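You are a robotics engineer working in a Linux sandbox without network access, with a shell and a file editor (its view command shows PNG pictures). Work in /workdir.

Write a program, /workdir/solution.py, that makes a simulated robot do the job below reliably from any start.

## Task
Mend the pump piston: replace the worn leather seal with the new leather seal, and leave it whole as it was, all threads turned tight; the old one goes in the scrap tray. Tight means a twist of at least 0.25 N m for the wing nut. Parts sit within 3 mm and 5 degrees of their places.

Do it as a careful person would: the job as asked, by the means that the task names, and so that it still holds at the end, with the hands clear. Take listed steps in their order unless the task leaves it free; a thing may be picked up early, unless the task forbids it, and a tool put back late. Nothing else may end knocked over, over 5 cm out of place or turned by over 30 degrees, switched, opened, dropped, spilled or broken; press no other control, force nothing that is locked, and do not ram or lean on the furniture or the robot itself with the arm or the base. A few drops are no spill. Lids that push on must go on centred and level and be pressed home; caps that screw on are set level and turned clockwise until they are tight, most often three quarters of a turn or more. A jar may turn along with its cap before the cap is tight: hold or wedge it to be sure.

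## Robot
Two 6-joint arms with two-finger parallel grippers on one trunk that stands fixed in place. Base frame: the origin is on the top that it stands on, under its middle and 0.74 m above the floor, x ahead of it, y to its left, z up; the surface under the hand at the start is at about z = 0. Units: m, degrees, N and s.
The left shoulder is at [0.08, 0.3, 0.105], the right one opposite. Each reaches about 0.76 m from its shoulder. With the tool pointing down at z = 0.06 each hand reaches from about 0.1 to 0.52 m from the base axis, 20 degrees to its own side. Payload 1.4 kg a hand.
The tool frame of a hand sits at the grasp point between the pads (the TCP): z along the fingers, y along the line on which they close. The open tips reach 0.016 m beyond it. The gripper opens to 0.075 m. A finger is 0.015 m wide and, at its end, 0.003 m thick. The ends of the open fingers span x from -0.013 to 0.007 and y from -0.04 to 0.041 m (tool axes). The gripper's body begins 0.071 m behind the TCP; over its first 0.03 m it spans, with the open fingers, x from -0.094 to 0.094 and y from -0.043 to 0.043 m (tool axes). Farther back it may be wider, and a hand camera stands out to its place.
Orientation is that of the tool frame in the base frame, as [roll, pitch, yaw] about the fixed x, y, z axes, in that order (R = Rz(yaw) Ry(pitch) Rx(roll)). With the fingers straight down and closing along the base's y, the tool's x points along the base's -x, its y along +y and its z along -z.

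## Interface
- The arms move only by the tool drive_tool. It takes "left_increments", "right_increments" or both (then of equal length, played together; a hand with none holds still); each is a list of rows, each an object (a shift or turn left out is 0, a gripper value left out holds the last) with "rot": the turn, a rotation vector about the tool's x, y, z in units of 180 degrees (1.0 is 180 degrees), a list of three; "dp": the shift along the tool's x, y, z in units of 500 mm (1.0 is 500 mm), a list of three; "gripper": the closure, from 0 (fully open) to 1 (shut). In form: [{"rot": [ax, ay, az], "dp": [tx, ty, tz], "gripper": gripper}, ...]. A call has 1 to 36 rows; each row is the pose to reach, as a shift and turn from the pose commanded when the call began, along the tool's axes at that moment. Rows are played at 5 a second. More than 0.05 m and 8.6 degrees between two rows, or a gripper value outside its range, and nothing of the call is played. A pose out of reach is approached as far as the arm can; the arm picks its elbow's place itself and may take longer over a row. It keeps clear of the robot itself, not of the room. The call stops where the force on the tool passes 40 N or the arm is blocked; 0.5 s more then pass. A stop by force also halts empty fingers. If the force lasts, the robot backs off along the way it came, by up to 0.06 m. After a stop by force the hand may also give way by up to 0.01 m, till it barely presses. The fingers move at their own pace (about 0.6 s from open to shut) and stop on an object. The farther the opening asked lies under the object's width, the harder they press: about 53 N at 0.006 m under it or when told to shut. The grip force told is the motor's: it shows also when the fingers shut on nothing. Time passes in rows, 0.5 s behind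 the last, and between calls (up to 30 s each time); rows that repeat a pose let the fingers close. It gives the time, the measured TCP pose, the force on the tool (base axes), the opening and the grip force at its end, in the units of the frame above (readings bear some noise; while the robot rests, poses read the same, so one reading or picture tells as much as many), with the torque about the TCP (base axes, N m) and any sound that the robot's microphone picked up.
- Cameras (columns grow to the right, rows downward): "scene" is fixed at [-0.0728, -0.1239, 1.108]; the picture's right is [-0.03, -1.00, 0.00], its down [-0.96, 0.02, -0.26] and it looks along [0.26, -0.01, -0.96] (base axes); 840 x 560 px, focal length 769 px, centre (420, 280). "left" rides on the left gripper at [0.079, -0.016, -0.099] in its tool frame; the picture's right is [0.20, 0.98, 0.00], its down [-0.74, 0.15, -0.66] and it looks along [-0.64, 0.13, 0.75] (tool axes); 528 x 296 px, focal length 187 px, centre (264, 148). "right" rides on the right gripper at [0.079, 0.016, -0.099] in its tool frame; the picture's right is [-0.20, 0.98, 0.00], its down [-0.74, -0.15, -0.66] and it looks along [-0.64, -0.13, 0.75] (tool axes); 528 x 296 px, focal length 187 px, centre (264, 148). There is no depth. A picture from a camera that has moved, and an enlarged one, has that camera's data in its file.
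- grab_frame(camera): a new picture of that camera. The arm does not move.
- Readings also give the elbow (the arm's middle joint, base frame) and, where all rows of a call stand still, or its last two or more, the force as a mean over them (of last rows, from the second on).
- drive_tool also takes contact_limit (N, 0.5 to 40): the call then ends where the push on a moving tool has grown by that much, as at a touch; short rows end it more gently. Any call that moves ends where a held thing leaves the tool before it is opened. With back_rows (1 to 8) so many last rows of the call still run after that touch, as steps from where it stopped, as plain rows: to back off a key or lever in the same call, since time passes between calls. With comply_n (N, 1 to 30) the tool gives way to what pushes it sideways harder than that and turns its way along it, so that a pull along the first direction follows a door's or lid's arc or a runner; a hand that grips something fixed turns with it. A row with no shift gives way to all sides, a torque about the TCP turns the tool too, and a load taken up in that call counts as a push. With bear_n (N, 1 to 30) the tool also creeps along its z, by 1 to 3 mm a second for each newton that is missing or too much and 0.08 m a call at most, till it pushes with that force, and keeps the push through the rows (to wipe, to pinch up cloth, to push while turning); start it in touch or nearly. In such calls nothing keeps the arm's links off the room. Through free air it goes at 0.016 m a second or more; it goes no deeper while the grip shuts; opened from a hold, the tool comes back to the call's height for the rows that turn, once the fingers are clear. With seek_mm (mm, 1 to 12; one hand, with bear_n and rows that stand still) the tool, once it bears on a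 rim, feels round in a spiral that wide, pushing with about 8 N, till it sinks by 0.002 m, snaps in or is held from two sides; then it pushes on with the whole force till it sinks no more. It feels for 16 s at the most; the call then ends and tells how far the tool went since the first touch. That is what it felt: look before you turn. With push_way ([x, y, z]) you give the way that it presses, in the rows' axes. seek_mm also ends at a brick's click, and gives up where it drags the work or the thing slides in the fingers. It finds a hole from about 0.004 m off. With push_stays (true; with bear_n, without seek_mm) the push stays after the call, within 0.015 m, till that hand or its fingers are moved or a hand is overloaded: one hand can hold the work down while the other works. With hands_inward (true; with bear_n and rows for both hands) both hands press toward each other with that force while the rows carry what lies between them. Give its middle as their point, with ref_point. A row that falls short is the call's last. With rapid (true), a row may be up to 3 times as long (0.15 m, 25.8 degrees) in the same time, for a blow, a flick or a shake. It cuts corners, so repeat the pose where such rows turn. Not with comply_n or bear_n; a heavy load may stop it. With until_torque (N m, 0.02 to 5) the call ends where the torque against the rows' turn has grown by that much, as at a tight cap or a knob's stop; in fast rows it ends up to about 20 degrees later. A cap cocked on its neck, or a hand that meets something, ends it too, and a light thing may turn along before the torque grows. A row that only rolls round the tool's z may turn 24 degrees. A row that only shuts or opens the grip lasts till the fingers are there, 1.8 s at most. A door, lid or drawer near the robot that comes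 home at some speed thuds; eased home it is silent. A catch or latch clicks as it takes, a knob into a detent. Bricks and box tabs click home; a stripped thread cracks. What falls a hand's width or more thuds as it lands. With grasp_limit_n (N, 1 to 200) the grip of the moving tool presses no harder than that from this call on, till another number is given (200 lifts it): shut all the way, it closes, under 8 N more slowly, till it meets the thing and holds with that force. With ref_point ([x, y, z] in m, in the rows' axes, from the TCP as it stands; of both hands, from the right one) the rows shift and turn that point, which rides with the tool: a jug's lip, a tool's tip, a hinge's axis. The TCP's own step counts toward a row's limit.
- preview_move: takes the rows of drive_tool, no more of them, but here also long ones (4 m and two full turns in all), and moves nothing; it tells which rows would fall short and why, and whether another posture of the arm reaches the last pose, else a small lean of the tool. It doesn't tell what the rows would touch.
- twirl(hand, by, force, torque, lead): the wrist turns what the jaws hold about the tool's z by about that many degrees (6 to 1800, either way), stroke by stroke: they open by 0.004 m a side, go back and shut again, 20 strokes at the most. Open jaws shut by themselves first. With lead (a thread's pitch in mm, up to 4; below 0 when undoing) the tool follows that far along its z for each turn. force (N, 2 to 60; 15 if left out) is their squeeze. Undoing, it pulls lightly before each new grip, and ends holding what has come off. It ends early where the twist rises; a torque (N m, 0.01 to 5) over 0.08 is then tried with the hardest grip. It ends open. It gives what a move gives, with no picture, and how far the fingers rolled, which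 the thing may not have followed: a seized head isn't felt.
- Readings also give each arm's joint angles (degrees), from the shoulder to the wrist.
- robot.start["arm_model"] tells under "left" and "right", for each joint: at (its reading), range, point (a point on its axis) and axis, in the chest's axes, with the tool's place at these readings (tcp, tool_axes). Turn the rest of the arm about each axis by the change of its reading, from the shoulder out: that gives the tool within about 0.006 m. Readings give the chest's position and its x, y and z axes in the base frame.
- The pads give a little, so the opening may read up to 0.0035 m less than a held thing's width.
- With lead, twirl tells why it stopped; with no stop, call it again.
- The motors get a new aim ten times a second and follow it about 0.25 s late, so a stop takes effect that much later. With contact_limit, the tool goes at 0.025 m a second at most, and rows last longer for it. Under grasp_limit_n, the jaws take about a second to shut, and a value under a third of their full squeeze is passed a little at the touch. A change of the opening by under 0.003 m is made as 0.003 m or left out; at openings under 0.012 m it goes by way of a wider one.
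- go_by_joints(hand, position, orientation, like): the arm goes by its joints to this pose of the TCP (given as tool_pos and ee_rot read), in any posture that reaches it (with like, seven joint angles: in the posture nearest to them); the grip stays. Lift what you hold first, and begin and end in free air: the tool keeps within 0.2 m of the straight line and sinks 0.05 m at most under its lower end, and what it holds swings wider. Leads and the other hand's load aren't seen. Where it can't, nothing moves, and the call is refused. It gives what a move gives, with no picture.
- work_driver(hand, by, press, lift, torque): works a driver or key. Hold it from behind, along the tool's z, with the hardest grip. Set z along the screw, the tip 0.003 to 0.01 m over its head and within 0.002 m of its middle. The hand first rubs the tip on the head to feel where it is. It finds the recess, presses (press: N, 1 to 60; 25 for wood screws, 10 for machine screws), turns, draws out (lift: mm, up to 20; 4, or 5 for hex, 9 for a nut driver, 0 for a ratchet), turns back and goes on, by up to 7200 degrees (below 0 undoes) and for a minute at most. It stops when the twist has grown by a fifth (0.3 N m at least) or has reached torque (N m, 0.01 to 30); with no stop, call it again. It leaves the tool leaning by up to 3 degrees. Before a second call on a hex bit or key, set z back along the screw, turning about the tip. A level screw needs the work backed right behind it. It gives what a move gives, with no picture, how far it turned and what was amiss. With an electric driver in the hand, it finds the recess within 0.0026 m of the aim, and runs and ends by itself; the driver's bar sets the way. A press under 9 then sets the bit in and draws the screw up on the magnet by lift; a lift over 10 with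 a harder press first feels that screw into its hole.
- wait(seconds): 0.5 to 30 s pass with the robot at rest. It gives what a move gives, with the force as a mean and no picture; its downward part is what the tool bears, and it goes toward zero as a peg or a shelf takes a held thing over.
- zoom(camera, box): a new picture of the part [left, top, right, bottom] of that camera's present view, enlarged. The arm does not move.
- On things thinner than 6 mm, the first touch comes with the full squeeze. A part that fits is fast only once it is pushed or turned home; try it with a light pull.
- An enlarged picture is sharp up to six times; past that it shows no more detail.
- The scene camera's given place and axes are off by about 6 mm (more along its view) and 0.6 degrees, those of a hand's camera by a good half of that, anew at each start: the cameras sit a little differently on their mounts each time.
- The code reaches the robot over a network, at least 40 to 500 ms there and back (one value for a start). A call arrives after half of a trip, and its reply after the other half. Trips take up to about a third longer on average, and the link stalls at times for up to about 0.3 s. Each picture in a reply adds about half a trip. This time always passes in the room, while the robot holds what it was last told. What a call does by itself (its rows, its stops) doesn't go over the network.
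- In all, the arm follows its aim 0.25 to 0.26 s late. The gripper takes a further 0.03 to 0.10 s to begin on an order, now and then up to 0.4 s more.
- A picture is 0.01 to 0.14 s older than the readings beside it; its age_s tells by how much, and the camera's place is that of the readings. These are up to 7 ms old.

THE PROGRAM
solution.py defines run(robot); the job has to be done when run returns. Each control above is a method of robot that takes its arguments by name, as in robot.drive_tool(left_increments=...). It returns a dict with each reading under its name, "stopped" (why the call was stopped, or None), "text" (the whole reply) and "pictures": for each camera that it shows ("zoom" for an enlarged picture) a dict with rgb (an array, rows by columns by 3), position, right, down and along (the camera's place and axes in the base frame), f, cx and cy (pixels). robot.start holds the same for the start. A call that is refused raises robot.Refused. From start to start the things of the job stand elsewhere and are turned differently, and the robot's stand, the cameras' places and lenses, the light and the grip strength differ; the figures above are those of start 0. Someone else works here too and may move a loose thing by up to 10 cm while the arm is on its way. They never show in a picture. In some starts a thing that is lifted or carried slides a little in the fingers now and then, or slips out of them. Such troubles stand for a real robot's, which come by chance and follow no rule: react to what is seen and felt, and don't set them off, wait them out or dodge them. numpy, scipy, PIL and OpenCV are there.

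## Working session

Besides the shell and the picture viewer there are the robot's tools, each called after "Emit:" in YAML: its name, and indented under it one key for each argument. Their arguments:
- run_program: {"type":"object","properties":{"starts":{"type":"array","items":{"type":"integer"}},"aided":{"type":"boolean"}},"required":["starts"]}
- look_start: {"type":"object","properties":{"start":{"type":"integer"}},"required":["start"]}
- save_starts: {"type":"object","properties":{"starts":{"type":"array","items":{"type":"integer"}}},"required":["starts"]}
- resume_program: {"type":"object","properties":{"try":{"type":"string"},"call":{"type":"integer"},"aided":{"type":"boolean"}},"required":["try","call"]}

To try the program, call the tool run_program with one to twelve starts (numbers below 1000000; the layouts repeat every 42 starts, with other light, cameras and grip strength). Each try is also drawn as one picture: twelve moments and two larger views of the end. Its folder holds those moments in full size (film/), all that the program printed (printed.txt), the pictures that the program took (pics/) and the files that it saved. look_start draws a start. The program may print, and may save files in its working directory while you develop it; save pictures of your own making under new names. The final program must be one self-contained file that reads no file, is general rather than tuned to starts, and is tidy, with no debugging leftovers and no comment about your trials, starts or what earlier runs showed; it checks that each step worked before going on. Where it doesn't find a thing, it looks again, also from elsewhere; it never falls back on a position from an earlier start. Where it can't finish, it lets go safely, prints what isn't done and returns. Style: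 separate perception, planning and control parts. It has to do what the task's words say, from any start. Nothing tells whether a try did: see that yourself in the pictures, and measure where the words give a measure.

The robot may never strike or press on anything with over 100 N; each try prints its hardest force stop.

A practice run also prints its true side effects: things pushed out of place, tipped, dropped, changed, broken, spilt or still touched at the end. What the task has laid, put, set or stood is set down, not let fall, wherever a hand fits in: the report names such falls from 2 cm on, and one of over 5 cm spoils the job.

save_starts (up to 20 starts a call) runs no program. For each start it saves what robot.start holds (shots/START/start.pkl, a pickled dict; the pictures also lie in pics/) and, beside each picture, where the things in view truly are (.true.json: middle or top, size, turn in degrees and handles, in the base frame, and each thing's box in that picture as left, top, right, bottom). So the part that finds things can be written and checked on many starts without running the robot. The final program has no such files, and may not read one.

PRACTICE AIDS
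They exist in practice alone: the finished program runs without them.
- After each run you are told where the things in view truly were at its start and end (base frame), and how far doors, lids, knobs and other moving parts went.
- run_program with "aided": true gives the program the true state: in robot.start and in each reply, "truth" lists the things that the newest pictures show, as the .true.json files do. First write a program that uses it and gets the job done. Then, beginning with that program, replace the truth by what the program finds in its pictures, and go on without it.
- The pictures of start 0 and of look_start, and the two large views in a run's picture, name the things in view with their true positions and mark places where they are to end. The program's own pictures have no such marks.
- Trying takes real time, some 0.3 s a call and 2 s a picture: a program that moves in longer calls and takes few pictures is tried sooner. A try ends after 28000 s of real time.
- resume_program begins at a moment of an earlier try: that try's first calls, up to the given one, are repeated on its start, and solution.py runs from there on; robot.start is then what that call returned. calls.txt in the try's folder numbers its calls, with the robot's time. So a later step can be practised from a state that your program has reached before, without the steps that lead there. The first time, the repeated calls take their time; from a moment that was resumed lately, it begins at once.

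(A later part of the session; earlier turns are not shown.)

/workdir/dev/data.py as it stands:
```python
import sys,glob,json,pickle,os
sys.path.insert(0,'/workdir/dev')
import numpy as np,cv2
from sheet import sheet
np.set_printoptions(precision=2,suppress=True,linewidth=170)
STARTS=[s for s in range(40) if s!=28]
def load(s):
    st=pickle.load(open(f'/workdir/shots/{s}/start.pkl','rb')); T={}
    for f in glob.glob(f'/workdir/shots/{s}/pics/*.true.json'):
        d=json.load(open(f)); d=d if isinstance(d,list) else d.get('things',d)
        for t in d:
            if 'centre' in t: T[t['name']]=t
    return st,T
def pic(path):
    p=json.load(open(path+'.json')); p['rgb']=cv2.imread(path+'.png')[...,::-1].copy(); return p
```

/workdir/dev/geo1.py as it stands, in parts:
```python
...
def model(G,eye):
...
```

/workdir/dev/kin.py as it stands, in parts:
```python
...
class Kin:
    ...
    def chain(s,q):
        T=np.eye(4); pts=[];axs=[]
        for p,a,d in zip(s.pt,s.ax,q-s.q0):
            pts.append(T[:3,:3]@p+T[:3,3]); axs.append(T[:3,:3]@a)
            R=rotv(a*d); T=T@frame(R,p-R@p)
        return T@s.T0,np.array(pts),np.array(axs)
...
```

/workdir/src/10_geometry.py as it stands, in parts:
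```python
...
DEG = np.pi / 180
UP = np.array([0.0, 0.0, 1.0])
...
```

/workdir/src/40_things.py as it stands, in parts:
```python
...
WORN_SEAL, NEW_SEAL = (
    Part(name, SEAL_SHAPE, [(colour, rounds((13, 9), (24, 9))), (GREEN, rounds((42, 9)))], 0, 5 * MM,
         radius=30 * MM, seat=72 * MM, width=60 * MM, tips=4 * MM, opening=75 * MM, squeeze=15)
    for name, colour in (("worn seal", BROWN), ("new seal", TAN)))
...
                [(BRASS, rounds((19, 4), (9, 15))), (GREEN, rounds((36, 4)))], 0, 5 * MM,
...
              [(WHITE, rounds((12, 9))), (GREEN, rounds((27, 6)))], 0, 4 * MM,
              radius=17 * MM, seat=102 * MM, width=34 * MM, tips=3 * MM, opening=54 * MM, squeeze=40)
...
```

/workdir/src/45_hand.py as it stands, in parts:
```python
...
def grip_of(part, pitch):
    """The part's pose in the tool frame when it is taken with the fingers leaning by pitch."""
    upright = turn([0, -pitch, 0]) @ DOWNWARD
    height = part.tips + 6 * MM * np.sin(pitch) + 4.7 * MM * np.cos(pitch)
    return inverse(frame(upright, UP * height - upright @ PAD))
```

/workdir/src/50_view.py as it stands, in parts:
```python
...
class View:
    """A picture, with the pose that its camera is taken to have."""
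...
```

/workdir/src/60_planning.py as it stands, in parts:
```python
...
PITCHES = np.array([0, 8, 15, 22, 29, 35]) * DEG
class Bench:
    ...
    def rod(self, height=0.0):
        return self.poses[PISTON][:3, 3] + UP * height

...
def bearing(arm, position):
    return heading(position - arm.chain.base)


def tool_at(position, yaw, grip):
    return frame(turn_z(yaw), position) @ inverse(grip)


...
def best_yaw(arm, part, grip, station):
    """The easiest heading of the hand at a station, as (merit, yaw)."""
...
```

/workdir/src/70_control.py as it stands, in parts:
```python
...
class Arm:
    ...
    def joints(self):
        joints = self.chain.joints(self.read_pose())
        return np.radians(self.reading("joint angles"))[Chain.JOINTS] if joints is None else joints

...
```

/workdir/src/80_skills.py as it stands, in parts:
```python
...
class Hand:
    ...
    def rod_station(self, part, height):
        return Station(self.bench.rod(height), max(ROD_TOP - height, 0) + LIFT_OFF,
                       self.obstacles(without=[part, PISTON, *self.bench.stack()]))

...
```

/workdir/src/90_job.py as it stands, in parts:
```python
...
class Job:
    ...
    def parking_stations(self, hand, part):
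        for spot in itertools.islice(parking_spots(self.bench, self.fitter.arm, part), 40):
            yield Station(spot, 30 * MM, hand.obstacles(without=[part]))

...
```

```bash
cd /workdir && cat >> dev/lib.py <<'E'
class _U(pickle.Unpickler):
    def persistent_load(s,i): return None if i=='robot' else globals()[i]
def _set(s, d): s.__dict__.update(d); s.smooth = cv2.GaussianBlur(s.rgb.astype(np.float32), (0, 0), 0.7)
View.__setstate__=_set
def state(run,k=-1):
    fs=sorted(glob.glob(f'/workdir/runs/{run}/state*.pkl')); f=fs[k] if k<len(fs) and k<20 else f'/workdir/runs/{run}/state{k:03d}.pkl'
    return _U(open(f,'rb')).load()
E
cat > dev/t.py <<'E'
from lib import *
job=state('015_start0'); b=job.bench; h=job.fitter; arm=h.arm
print(arm.side,arm.chain.base,b.rod(),arm.chain.limits/DEG)
for part in (SPACER,FOLLOWER,WORN_SEAL):
    st=h.rod_station(part,part.seat)
    print(part.name,[round(best_yaw(arm,part,grip_of(part,p),st)[0],2) for p in PITCHES])
    for p in PITCHES[:3]:
      for z in (0,st.rise):
        j=arm.model.joints(tool_at(st.position+UP*z,bearing(arm,st.position),grip_of(part,p))); print('  ',p/DEG,z,j/DEG)
for s in itertools.islice(job.parking_stations(h,SPACER),14): print(s.position,[round(best_yaw(arm,SPACER,grip_of(SPACER,p),s)[0],2) for p in PITCHES])
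print({t.name:p[:3,3] for t,p in b.poses.items()})
E
python dev/t.py; ls runs/015_start0/film
```

```text
right [ 0.06 -0.3   0.06] [ 0.21 -0.18  0.  ] [[-148.  173.]
 [ -88.  118.]
 [  20.  175.]
 [ -88.   88.]
 [   2.  178.]
 [-118.  118.]]
spacer [np.float64(0.18), np.float64(0.88), np.float64(1.0), np.float64(0.84), np.float64(0.84), np.float64(0.84)]
   0.0 0 [ 37.73  -6.26 111.57  76.61  89.26  -4.96]
   0.0 0.032999999999999995 [ 37.73  -5.98 103.81  84.08  89.26  -4.96]
   8.0 0 [ 37.36 -14.04 116.85  71.12  88.76  -5.3 ]
   8.0 0.032999999999999995 [ 37.36 -13.44 108.88  78.5   88.76  -5.3 ]
   14.999999999999998 0 [ 36.95 -21.02 121.64  66.33  88.23  -5.61]
   14.999999999999998 0.032999999999999995 [ 36.95 -20.14 113.53  73.56  88.23  -5.61]
follower [-1.0, np.float64(0.63), np.float64(0.9), np.float64(0.84), np.float64(0.84), np.float64(0.84)]
   0.0 0 [ 37.73  -6.04 115.24  72.71  89.26  -4.96]
   0.0 0.059000000000000004 [ 37.73  -5.74 101.54  86.11  89.26  -4.96]
   8.0 0 [ 37.36 -13.98 120.67  67.24  88.76  -5.3 ]
   8.0 0.059000000000000004 [ 37.36 -13.12 106.56  80.49  88.76  -5.3 ]
   14.999999999999998 0 [ 36.95 -21.11 125.56  62.5   88.23  -5.61]
   14.999999999999998 0.059000000000000004 [ 36.95 -19.75 111.2   75.5   88.23  -5.61]
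worn seal [np.float64(0.15), np.float64(0.85), np.float64(0.89), np.float64(0.84), np.float64(0.84), np.float64(0.84)]
   0.0 0 [ 37.73  -5.73 117.71  69.93  89.26  -4.96]
   0.0 0.063 [ 37.73  -5.95 103.56  84.31  89.26  -4.96]
   8.0 0 [ 37.36 -13.78 123.25  64.46  88.76  -5.3 ]
   8.0 0.063 [ 37.36 -13.41 108.62  78.72  88.76  -5.3 ]
   14.999999999999998 0 [ 36.95 -21.01 128.22  59.74  88.23  -5.61]
   14.999999999999998 0.063 [ 36.95 -20.1  113.27  73.77  88.23  -5.61]
[ 0.07 -0.04  0.  ] [np.float64(-1.55), np.float64(-1.97), np.float64(-2.08), np.float64(-2.12), np.float64(-1.59), np.float64(-1.12)]
[ 0.09 -0.08  0.  ] [np.float64(-0.02), np.float64(-0.16), np.float64(-0.16), np.float64(-0.16), np.float64(-0.16), np.float64(0.0)]
[ 0.07 -0.06  0.  ] [np.float64(-1.12), np.float64(-1.48), np.float64(-1.55), np.float64(-1.59), np.float64(-1.28), np.float64(-0.75)]
[ 0.07 -0.02  0.  ] [np.float64(-1.81), np.float64(-2.29), np.float64(-2.36), np.float64(-2.44), np.float64(-1.82), np.float64(-1.4)]
[0.09 0.   0.  ] [np.float64(-1.13), np.float64(-1.45), np.float64(-1.54), np.float64(-1.58), np.float64(-1.29), np.float64(-0.76)]
[ 0.05 -0.06  0.  ] [np.float64(-1.69), np.float64(-2.05), np.float64(-2.26), np.float64(-2.3), np.float64(-1.85), np.float64(-1.37)]
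[0.11 0.02 0.  ] [np.float64(-0.13), np.float64(-0.42), np.float64(-0.42), np.float64(-0.45), np.float64(-0.45), np.float64(0.03)]
[ 0.09 -0.1   0.  ] [np.float64(0.44), np.float64(0.45), np.float64(0.46), np.float64(0.44), np.float64(0.45), np.float64(0.45)]
[ 0.07 -0.08  0.  ] [np.float64(-0.64), np.float64(-0.86), np.float64(-0.86), np.float64(-0.86), np.float64(-0.42), np.float64(-0.26)]
[0.15 0.04 0.  ] [np.float64(1.0), np.float64(1.0), np.float64(1.0), np.float64(1.0), np.float64(0.95), np.float64(0.76)]
[ 0.27 -0.32  0.  ] [np.float64(0.68), np.float64(0.79), np.float64(1.0), np.float64(0.9), np.float64(0.7), np.float64(0.61)]
[0.19 0.04 0.  ] [np.float64(1.0), np.float64(1.0), np.float64(1.0), np.float64(1.0), np.float64(1.0), np.float64(0.81)]
[0.09 0.02 0.  ] [np.float64(-0.89), np.float64(-1.32), np.float64(-1.39), np.float64(-1.41), np.float64(-1.4), np.float64(-0.9)]
[0.13 0.04 0.  ] [np.float64(1.0), np.float64(0.75), np.float64(0.74), np.float64(0.74), np.float64(0.74), np.float64(0.69)]
{'piston': array([ 0.21, -0.18,  0.  ]), 'new seal': array([ 0.17, -0.04,  0.  ]), 'scrap tray': array([ 0.24, -0.45,  0.  ]), 'leaflet': array([ 0.46, -0.2 ,  0.  ]), 'worn seal': array([ 0.21, -0.18,  0.07]), 'follower': array([ 0.21, -0.18,  0.08]), 'spacer': array([ 0.21, -0.18,  0.1 ]), 'wing nut': array([ 0.27, -0.04,  0.  ])}
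00_0s.png
01_15s.png
02_28s.png
03_48s.png
04_71s.png
05_84s.png
06_105s.png
07_120s.png
08_145s.png
09_173s.png
10_198s.png
11_222s.png
```

View /workdir/runs/015_start0/film.png

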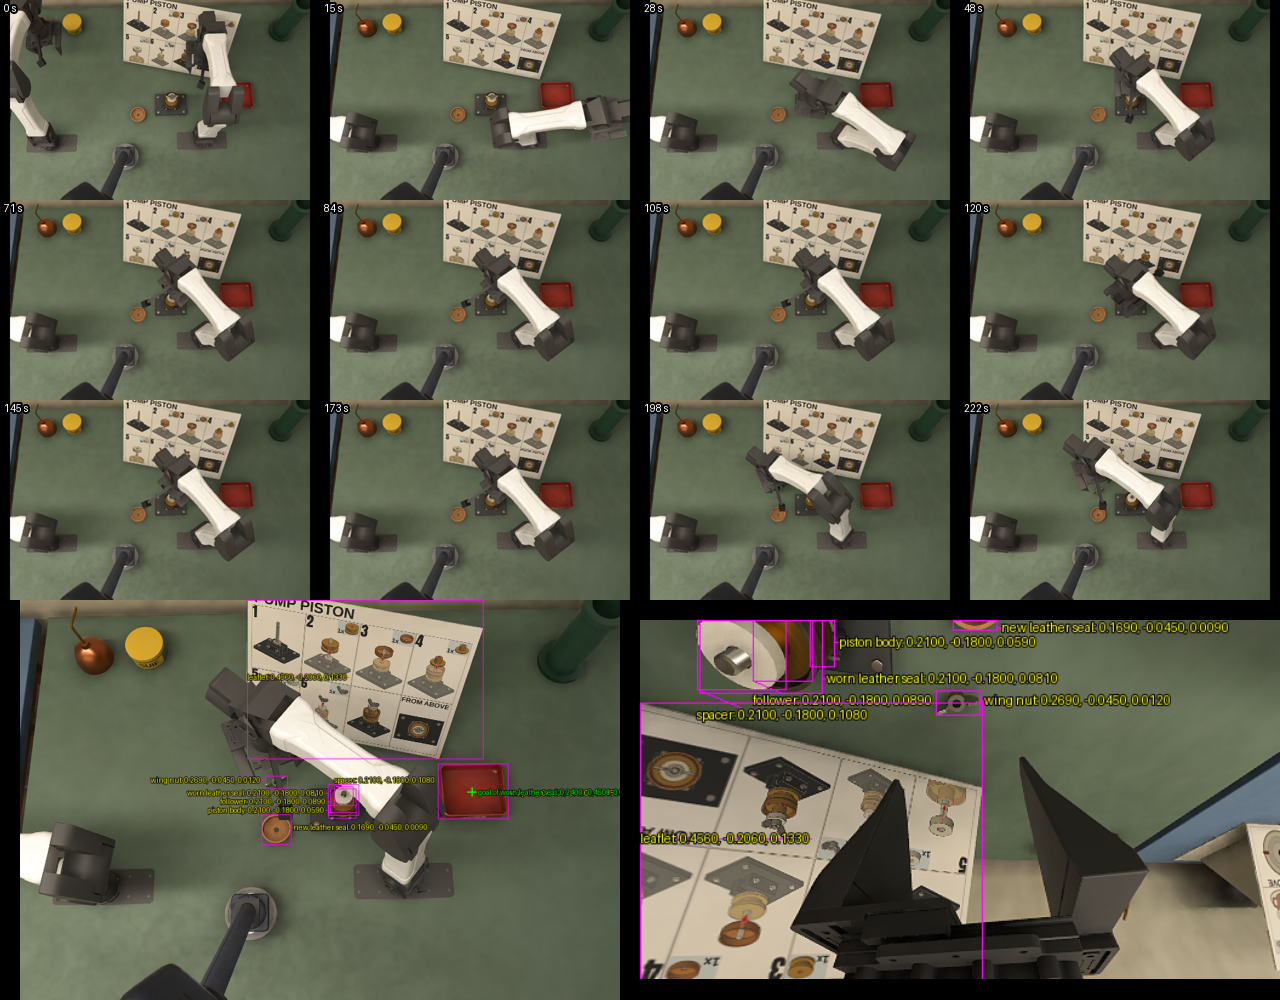

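```bash
cd /workdir && ls && wc -l src/*.py dev/* && cat src/00_head.py src/10_geometry.py src/20_kinematics.py
```

```text
build.sh
dev
mont.py
pics
runs
shots
solution.py
src
start0
summ.py
view
    12 src/00_head.py
    90 src/10_geometry.py
   107 src/20_kinematics.py
   158 src/30_shapes.py
   122 src/40_things.py
    49 src/45_hand.py
   207 src/50_view.py
    65 src/55_finding.py
   222 src/60_planning.py
   178 src/70_control.py
   281 src/80_skills.py
   139 src/85_nut.py
   208 src/90_job.py
    42 dev/base.py
    22 dev/cal2.py
    17 dev/cal3.py
   347 dev/calib1.pkl
    15 dev/data.py
    15 dev/e1.py
    22 dev/e2.py
    33 dev/e3.py
    13 dev/e4.py
    28 dev/e5.py
    58 dev/fit0.py
    49 dev/geo1.py
    35 dev/geo2.py
    24 dev/geo3.py
   102 dev/harness.py
    30 dev/kin.py
     3 dev/lg.sh
    46 dev/lib.py
    10 dev/sheet.py
    11 dev/t.py
    23 dev/tips.py
    23 dev/tips2.py
    60 dev/x1.py
  2866 total
"""Mend the pump piston: swap the worn leather seal for the new one."""

import itertools
from dataclasses import dataclass
from functools import cache, cached_property

import cv2
import numpy as np
from scipy.optimize import least_squares
from scipy.spatial import ConvexHull
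from scipy.spatial.transform import Rotation

# ======================================================================== geometry

MM = 1e-3
DEG = np.pi / 180
UP = np.array([0.0, 0.0, 1.0])


def unit(v):
    v = np.asarray(v, float)
    return v / np.maximum(np.linalg.norm(v, axis=-1, keepdims=True), 1e-12)


def turn(rotvec):
    return cv2.Rodrigues(np.asarray(rotvec, float).reshape(3, 1))[0]


def turn_z(angle):
    return turn([0.0, 0.0, angle])


def rotvec_of(rotation):
    return Rotation.from_matrix(rotation).as_rotvec()


def rotvec_near(rotation, previous):
    """A rotation vector that goes on from a previous one, past a half turn if need be."""
    rotvec = rotvec_of(rotation)
    return min(rotvec, rotvec - 2 * np.pi * unit(rotvec), key=lambda r: np.linalg.norm(r - previous))


def nearest_rotation(matrix):
    u, _, vt = np.linalg.svd(matrix)
    return u @ vt


def turn_between(a, b):
    """The shortest rotation that takes the direction a to the direction b."""
    a, b = unit(a), unit(b)
    axis = np.cross(a, b)
    if np.linalg.norm(axis) < 1e-9:
        axis = np.cross(a, [1.0, 0.0, 0.0] if abs(a[0]) < 0.9 else [0.0, 1.0, 0.0])
        return np.eye(3) if a @ b > 0 else turn(unit(axis) * np.pi)
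    return turn(unit(axis) * np.arctan2(np.linalg.norm(axis), a @ b))


def angle_between(a, b):
    return float(np.arccos(np.clip(unit(a) @ unit(b), -1.0, 1.0)))


def wrap(angle, period=2 * np.pi):
    return (angle + period / 2) % period - period / 2


def frame(rotation=None, position=(0.0, 0.0, 0.0)):
    pose = np.eye(4)
    if rotation is not None:
        pose[:3, :3] = rotation
    pose[:3, 3] = position
    return pose


def inverse(pose):
    return frame(pose[:3, :3].T, -pose[:3, :3].T @ pose[:3, 3])


def apply(pose, points):
    return np.asarray(points, float) @ pose[:3, :3].T + pose[:3, 3]


def shifted(pose, shift):
    return frame(pose[:3, :3], pose[:3, 3] + np.asarray(shift, float))


def difference(pose, reference):
    """Shift and rotation vector, in the outer frame's axes, from reference to pose."""
    return np.r_[pose[:3, 3] - reference[:3, 3], rotvec_of(pose[:3, :3] @ reference[:3, :3].T)]


def displaced(pose, change):
    return frame(turn(change[3:]) @ pose[:3, :3], pose[:3, 3] + change[:3])


def heading(vector):
    return float(np.arctan2(vector[1], vector[0]))


def along(angle):
    return np.array([np.cos(angle), np.sin(angle), 0.0])


class Chain:
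    """Forward and inverse kinematics of one arm, in the terms of its readings."""

    JOINTS = [0, 1, 3, 4, 5, 6]
    LEAST_ELBOW_BEND = 20 * DEG

    def __init__(self, start, side):
        model = start["arm_model"][side]
        chest = np.array(start["chest position"])
        self.rest = np.radians(model["at"])[self.JOINTS]
        self.limits = np.radians(model["range"])[self.JOINTS]
        self.limits[2, 0] = self.LEAST_ELBOW_BEND
        self.points = np.array(model["point"])[self.JOINTS] + chest
        self.axes = unit(np.array(model["axis"])[self.JOINTS])
        self.tool = frame(nearest_rotation(np.array(model["tool_axes"]).T), model["tcp"] + chest)
        self.base = self.points[0]
        out = unit(np.cross(self.axes[1], UP))
        wrist = self.points[5] + self.axes[5] * ((self.points[4] - self.points[5]) @ self.axes[5])
        self.wrist = apply(inverse(self.tool), wrist)
        corners = [complex((p - self.base) @ out, p[2]) for p in (*self.points[1:4], wrist)]
        self.shoulder = corners[0]
        self.links = np.diff(corners)
        self.heading = heading(out)

    def walk(self, joints):
        """The tool's pose, and each joint's point and axis."""
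        rotation, shift = np.eye(3), np.zeros(3)
        points, axes = [], []
        for point, axis, change in zip(self.points, self.axes, joints - self.rest):
            points.append(rotation @ point + shift)
            axes.append(rotation @ axis)
            rotation = rotation @ turn(axis * change)
            shift = points[-1] - rotation @ point
        return frame(rotation, shift) @ self.tool, np.array(points), np.array(axes)

    def pose(self, joints):
        return self.walk(joints)[0]

    def jacobian(self, joints):
        pose, points, axes = self.walk(joints)
        return np.vstack([np.cross(axes, pose[:3, 3] - points).T, axes.T])

    def joints(self, pose):
        """The elbow-up joint angles for a pose, or None where the links are too short."""
        pointing = pose[:3, 2]
        wrist = apply(pose, self.wrist)
        bearing = heading(wrist - self.base)
        out = along(bearing)
        hand = complex(pointing @ out, pointing[2])
        upper, fore, drop = np.abs(self.links)
        span = complex((wrist - self.base) @ out, wrist[2]) - drop * hand / abs(hand) - self.shoulder
        cosine = (upper ** 2 + abs(span) ** 2 - fore ** 2) / (2 * upper * abs(span))
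        if abs(cosine) > 0.998:
            return None
        elbow = upper * span / abs(span) * np.exp(1j * np.arccos(cosine))
        pitches = np.angle(self.links / np.array([elbow, span - elbow, hand]))
        change = np.zeros(6)
        change[0] = wrap(bearing - self.heading) * np.sign(self.axes[0, 2])
        change[1:4] = np.diff(np.r_[0.0, pitches])
        left = (turn(self.axes[0] * change[0]) @ turn(self.axes[1] * pitches[2])).T
        left = left @ pose[:3, :3] @ self.tool[:3, :3].T
        lean, roll = self.axes[4], self.axes[5]
        change[4] = np.arctan2(np.cross(roll, left @ roll) @ lean, roll @ left @ roll)
        change[5] = rotvec_of(turn(-lean * change[4]) @ left) @ roll
        return self.rest + change

    def room(self, joints):
        """How far the joint that is nearest to an end of its range stays from it."""
        if joints is None:
            return -np.inf
        return float(min((joints - self.limits[:, 0]).min(), (self.limits[:, 1] - joints).min()))


class Calibration:
    """Where the tool truly is at given joint readings, learnt from sightings of a known thing.

    Its errors are the joints' zeros, a shift of the arm's base, and a shift and turn of the tool."""

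    SPREAD = np.r_[[2 * DEG] * 6, 15 * MM, 15 * MM, 5 * MM, [3 * MM] * 3, [0.4 * DEG] * 3]
    NOISE = np.r_[[0.8 * MM] * 3, [0.25 * DEG] * 3]

    def __init__(self, chain):
        self.chain = chain
        self.errors = np.zeros(15)
        self.sightings = []

    def pose(self, joints, errors=None):
        errors = self.errors if errors is None else errors
        tool = self.chain.pose(joints + errors[:6]) @ displaced(np.eye(4), errors[9:])
        return shifted(tool, errors[6:9])

    def joints(self, pose):
        flange = shifted(pose, -self.errors[6:9]) @ inverse(displaced(np.eye(4), self.errors[9:]))
        joints = self.chain.joints(flange)
        return None if joints is None else joints - self.errors[:6]

    def learn(self, joints, seen_from_tool, true_pose):
        self.sightings.append((joints, seen_from_tool, true_pose))

        def misfit(scaled):
            misses = [difference(self.pose(angles, scaled * self.SPREAD) @ seen, true) / self.NOISE
                      for angles, seen, true in self.sightings]
            return np.concatenate([*misses, scaled])

        scaled = least_squares(misfit, self.errors / self.SPREAD, loss="soft_l1", f_scale=2, max_nfev=12).x
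        self.errors = scaled * self.SPREAD
```

```bash
cd /workdir && cat src/30_shapes.py src/40_things.py src/45_hand.py
```

```text
# ======================================================================== shapes
# A shape tells where its edges lie for an eye, which points it hides from that eye and how far
# points stay from it. Shapes are given in mm and answer in m.

SKIN = 0.25 * MM


def circle(radius, height):
    count = int(np.clip(2 * np.pi * radius / (2.5 * MM), 16, 60))
    angles = (np.arange(count) + 0.5) * 2 * np.pi / count
    cos, sin = np.cos(angles), np.sin(angles)
    return np.c_[radius * cos, radius * sin, np.full(count, height)], np.c_[-sin, cos, 0 * sin]


def segment(start, end):
    count = int(np.clip(np.linalg.norm(end - start) / (2.5 * MM), 2, 30))
    shares = (np.arange(count)[:, None] + 1) / (count + 1)
    return start + (end - start) * shares, np.tile(unit(end - start), (count, 1))


class Shape:
    def edges(self, eye):
        return []

    def hides(self, points, eye):
        return np.zeros(len(points), bool)

    def distance(self, points):
        return np.full(len(points), np.inf)

    def outline(self, eye):
        """Points and tangents of the edges that the shape itself leaves in sight."""
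        points, tangents = (np.vstack(column) for column in zip(*self.edges(eye)))
        seen = ~self.hides(points, eye)
        return points[seen], tangents[seen]


class Wire(Shape):
    """Edges along a row of corners."""

    def __init__(self, corners):
        corners = np.array(corners, float) * MM
        self.segments = [segment(a, b) for a, b in zip(corners, corners[1:])]

    def edges(self, eye):
        return self.segments


class Tube(Shape):
    """An upright ring or cylinder, whose radii are smaller by taper at its foot."""

    def __init__(self, inner, outer, low, high, taper=0.0):
        self.inner, self.outer, self.low, self.high = np.array([inner, outer, low, high]) * MM
        self.foot = self.outer - taper * MM
        self.slope = taper / (high - low)
        self.rings = [circle(self.outer, self.high), circle(self.foot, self.low)]
        if inner:
            self.rings.append(circle(self.inner, self.high))

    def edges(self, eye):
        grazing = (self.foot + self.slope * (eye[2] - self.low)) / max(np.hypot(*eye[:2]), MM)
        if abs(grazing) >= 1:
            return self.rings
        sides = [along(heading(eye) + sign * np.arccos(grazing)) for sign in (1, -1)]
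        return self.rings + [segment(side * self.foot + UP * self.low,
                                     side * self.outer + UP * self.high) for side in sides]

    def hides(self, points, eye):
        rays = eye - points
        rise = np.where(np.abs(rays[:, 2]) < 1e-9, 1e-9, rays[:, 2])
        bounds = (np.array([[self.low + SKIN], [self.high - SKIN]]) - points[:, 2]) / rise
        enter, leave = np.maximum(bounds.min(0), 0), np.minimum(bounds.max(0), 1)
        nearest = -(points * rays)[:, :2].sum(1) / np.maximum((rays[:, :2] ** 2).sum(1), 1e-12)
        stops = points + rays * np.array([enter, np.clip(nearest, enter, leave), leave])[..., None]
        radii = np.hypot(stops[..., 0], stops[..., 1]) + self.slope * (self.high - stops[..., 2])
        return (leave > enter) & (radii.min(0) < self.outer - SKIN) & (radii.max(0) > self.inner + SKIN)

    def distance(self, points):
        beside = np.hypot(points[:, 0], points[:, 1]) - self.outer
        beyond = np.maximum(self.low - points[:, 2], points[:, 2] - self.high)
        return np.maximum(beside, beyond)


class Block(Shape):
    """The convex hull of some corners. It has no edges to look for."""

    def __init__(self, corners):
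        planes = ConvexHull(np.array(corners, float) * MM).equations
        self.planes = np.unique(planes.round(7), axis=0)

    def heights(self, points):
        return points @ self.planes[:, :3].T + self.planes[:, 3]

    def hides(self, points, eye):
        near, far = self.heights(points) + SKIN, self.heights(eye) + SKIN
        crossing = near / np.where(np.abs(near - far) < 1e-12, 1e-12, near - far)
        enter = np.where(near > far, crossing, 0).max(1, initial=0)
        leave = np.where(near <= far, crossing, 1).min(1, initial=1)
        return enter < leave

    def distance(self, points):
        return self.heights(points).max(1)


def box(xs, ys, zs):
    return Block(list(itertools.product(xs, ys, zs)))


class Slab(Block):
    """A flat box with rounded edges, of which only the silhouette shows."""

    def __init__(self, half_x, half_y, height, rounding, corner=0.0):
        self.rounding, self.corner = rounding * MM, corner * MM
        self.half = np.array([half_x, half_y, height / 2]) * MM - self.rounding
        self.middle = UP * height / 2 * MM
        super().__init__((self.middle + self.half * list(itertools.product((-1, 1), repeat=3))) / MM)

    def edges(self, eye):
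        found = []
        for length, side, level in itertools.product((0, 1), (-1, 1), (-1, 1)):
            way = np.eye(3)[length]
            outward = np.eye(3)[1 - length] * side + UP * level
            centre = self.middle + self.half * outward
            sight = (eye - centre) * (1 - way)
            across = unit(np.cross(way, sight))
            normal = unit(across * np.sign(across @ outward) + sight * self.rounding / (sight @ sight))
            if (normal * outward).min() >= 0:
                centre, half = centre + normal * self.rounding, way * (self.half - self.corner)
                found.append(segment(centre - half, centre + half))
        return found

    def distance(self, points):
        return super().distance(points) - self.rounding


class Group(Shape):
    """Shapes that belong together, each given alone or with its pose."""

    def __init__(self, members):
        self.members = [m if isinstance(m, tuple) else (m, np.eye(4)) for m in members]

    def edges(self, eye):
        return [(apply(pose, points), tangents @ pose[:3, :3].T) for shape, pose in self.members
                for points, tangents in shape.edges(apply(inverse(pose), eye))]

    def hides(self, points, eye):
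        hidden = super().hides(points, eye)
        for shape, pose in self.members:
            hidden |= shape.hides(apply(inverse(pose), points), apply(inverse(pose), eye))
        return hidden

    def distance(self, points):
        least = super().distance(points)
        for shape, pose in self.members:
            least = np.minimum(least, shape.distance(apply(inverse(pose), points)))
        return least


# ======================================================================== the things

@dataclass(frozen=True)
class Colour:
    tint: tuple
    spread: tuple


GREEN = Colour((0.0, 0.0, 0.0), (0.04, 0.06, 0.5))
BLACK = Colour((0.12, 0.13, -0.5), (0.04, 0.06, 0.3))
WHITE = Colour((0.16, 0.09, 0.55), (0.05, 0.08, 0.25))
STEEL = Colour((0.19, 0.05, 0.0), (0.04, 0.06, 0.35))
BROWN = Colour((0.26, -0.05, -0.53), (0.06, 0.08, 0.3))
BRASS = Colour((0.39, -0.55, -0.3), (0.12, 0.22, 0.6))
TAN = Colour((0.47, -0.26, 0.05), (0.08, 0.11, 0.3))
RED = Colour((1.05, 0.0, -0.35), (0.25, 0.18, 0.4))


@dataclass(eq=False)
class Thing:
    """probes are colours, each with the points where it should show. symmetry is the turn after
    which the thing looks the same, 0 if it is round. grid is the step of a search for it."""

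    name: str
    shape: Shape
    probes: list
    symmetry: float
    grid: float
    least_colour = 0.4
    least_support = 0.4


@dataclass(eq=False)
class Part(Thing):
    """A thing that goes on the rod. seat is the height of its foot there, width is what the jaws
    close on, tips is how high over its foot they end, and squeeze is their force."""

    radius: float
    seat: float
    width: float
    tips: float
    opening: float
    squeeze: float


def lattice(xs, ys, zs):
    return np.array(list(itertools.product(xs, ys, zs)), float) * MM


def rounds(*radii_and_heights):
    return np.array([(along(angle) * radius + UP * height) * MM for radius, height in radii_and_heights
                     for angle in np.arange(10) * np.pi / 5])


def border(half_x, half_y, height):
    return np.vstack([lattice((-half_x, half_x), np.linspace(-0.7, 0.7, 4) * half_y, [height]),
                      lattice(np.linspace(-0.7, 0.7, 4) * half_x, (-half_y, half_y), [height])])


def bolt_head(x, y):
    rim = [(x + 5.9 * np.cos(a), y + 5.9 * np.sin(a)) for a in np.arange(7) * np.pi / 3]
    return Group([Wire([(*corner, 14) for corner in rim]),
                  Block([(*corner, z) for corner in rim for z in (10, 14)])])


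def wing(side):
    profile = [(9, 1.3), (15.9, 3.3), (24.2, 13.3), (24, 19.2), (21.1, 23), (13.4, 21.4), (9.4, 13.2)]
    faces = [[(x, side * y, z) for y, z in profile] for x in (-1.9, 1.9)]
    return Group([Block(faces[0] + faces[1]), Wire(faces[0]), Wire(faces[1])])


def on_board(shares, ys):
    """Points on the leaflet's sloping face, by their share of its height."""
    return np.array([(-96 + 136 * share, y, 265 * share) for share in shares for y in ys])


ROD_TOP = 127 * MM
WING_TIPS = 16 * MM
THREAD_LEAD = 1.5 * MM
TRAY_FLOOR = 4 * MM

PISTON = Thing("piston", Group([
    Slab(45, 65, 10, 3), *(bolt_head(x, y) for x in (-32, 32) for y in (-52, 52)),
    box((-26, 26), (-29, 29), (10, 37)), Tube(0, 5, 30, 126), Tube(0, 4, 126, 127),
    Tube(0, 28, 46, 52), Tube(0, 17.7, 52, 65), Tube(0, 28, 65, 72)]),
    [(BLACK, border(37, 57, 8)), (GREEN, border(62, 82, 5)), (BRASS, rounds((20, 80), (27, 60)))],
    symmetry=np.pi, grid=10 * MM)

TRAY = Thing("scrap tray", Slab(55, 65, 30, 2.5, corner=10),
             [(RED, np.vstack([border(47, 57, 15), rounds((20, 15))])), (GREEN, border(72, 82, 15))],
             symmetry=np.pi, grid=10 * MM)

TRAY_WALLS = Group([box((side * 50, side * 55), (-65, 65), (0, 30)) for side in (1, -1)]
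                   + [box((-55, 55), (side * 60, side * 65), (0, 30)) for side in (1, -1)])

BOARD = on_board((0, 1), (-210, 210))[[0, 1, 3, 2, 0]]
LEAFLET = Thing("leaflet", Group([Wire(BOARD), Block([*BOARD, (96, -210, 0), (96, 210, 0)])]),
                [(WHITE, on_board((0.06, 0.25, 0.5), np.linspace(-195, 195, 10)) * MM),
                 (GREEN, np.vstack([lattice([-115], np.linspace(-200, 200, 10), [0]),
                                    lattice((-85, -55), (-235, 235), [0])]))],
                symmetry=np.pi, grid=20 * MM)

SEAL_SHAPE = Group([Tube(26.6, 30, 3, 17, taper=1.3), Tube(5.5, 25.5, 0, 4.4)])
WORN_SEAL, NEW_SEAL = (
    Part(name, SEAL_SHAPE, [(colour, rounds((13, 9), (24, 9))), (GREEN, rounds((42, 9)))], 0, 5 * MM,
         radius=30 * MM, seat=72 * MM, width=60 * MM, tips=4 * MM, opening=75 * MM, squeeze=15)
    for name, colour in (("worn seal", BROWN), ("new seal", TAN)))

FOLLOWER = Part("follower", Group([Tube(5.5, 24.5, 1.8, 6), Tube(5.5, 12, 6, 26)]),
                [(BRASS, rounds((19, 4), (9, 15))), (GREEN, rounds((36, 4)))], 0, 5 * MM,
                radius=25 * MM, seat=76 * MM, width=24 * MM, tips=12 * MM, opening=38 * MM, squeeze=40)

SPACER = Part("spacer", Tube(5.5, 17.2, 0, 12),
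              [(WHITE, rounds((12, 9))), (GREEN, rounds((27, 6)))], 0, 4 * MM,
              radius=17 * MM, seat=102 * MM, width=34 * MM, tips=3 * MM, opening=54 * MM, squeeze=40)

NUT = Part("wing nut", Group([Tube(5, 10, 0, 12), wing(1), wing(-1)]),
           [(STEEL, np.vstack([rounds((7.5, 8)), lattice([0], (-20, -15, 15, 20), (12, 17))])),
            (GREEN, np.vstack([rounds((36, 8)), lattice((-19, 19), (-12, 0, 12), [6])]))], np.pi, 4 * MM,
           radius=25 * MM, seat=114 * MM, width=49 * MM, tips=6 * MM, opening=70 * MM, squeeze=40)


# ======================================================================== the hand
# Corners in the tool frame, in mm. A finger's y counts outward from its inner face.

OPEN = 75 * MM
DOWNWARD = np.diag([-1.0, 1.0, -1.0])
PAD = np.array([1.0, 0.0, 11.0]) * MM
KNUCKLE = [(-36, 0, -27), (-36, 12, -27), (10, 0, -27), (10, 14, -27)]
FINGER_TIP = [(7, 0, 15.7), (7, 2.7, 15.7), (-4.5, 0, 15.7), (-4.5, 2.7, 15.7),
              (-18, 0, 0), (-18, 5, 0), (8, 5.2, 0), *KNUCKLE]
FINGER_ROOT = [*KNUCKLE, *itertools.product((-94, 12), (0, 30), (-71, -55))]
FINGER_EDGES = [[(7, 2.7, 15), (7, 5.2, 0), (7, 7.2, -11)], [(7, 0, 15.7), (-4.5, 0, 15.7), (-18, 0, 0)]]
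HAND_BODY = [list(itertools.product(*spans)) for spans in (
    ((-94, 8), (-43, 43), (-101, -71)), ((-76, -12), (-32, 32), (-200, -101)),
    ((-12, 94), (-28, 28), (-120, -86)))]


def on_both_fingers(corners, gap):
    return [(np.array(corners, float) + [0, gap / MM / 2, 0]) * [1, side, 1] for side in (1, -1)]


def finger_edges(gap):
    return Group([Wire(corners) for edge in FINGER_EDGES for corners in on_both_fingers(edge, gap)])


def hand_blocks(gap):
    return [*on_both_fingers(FINGER_TIP, gap), *on_both_fingers(FINGER_ROOT, gap), *HAND_BODY]


def fingers_shape(gap):
    return Group([Block(corners) for corners in hand_blocks(gap)[:5]])


@cache
def hand_points(gap):
    """Points spread through the hand, for telling how near it comes to things."""
    corners = [np.array(block, float) for block in hand_blocks(gap)]
    between = [np.linspace(a, b, int(np.linalg.norm(b - a) / 10) + 2)
               for block in corners for a, b in itertools.combinations(block, 2)]
    points = np.vstack(corners + between)
    return points[np.unique(np.round(points / 14), axis=0, return_index=True)[1]] * MM


def grip_of(part, pitch):
    """The part's pose in the tool frame when it is taken with the fingers leaning by pitch."""
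    upright = turn([0, -pitch, 0]) @ DOWNWARD
    height = part.tips + 6 * MM * np.sin(pitch) + 4.7 * MM * np.cos(pitch)
    return inverse(frame(upright, UP * height - upright @ PAD))
```

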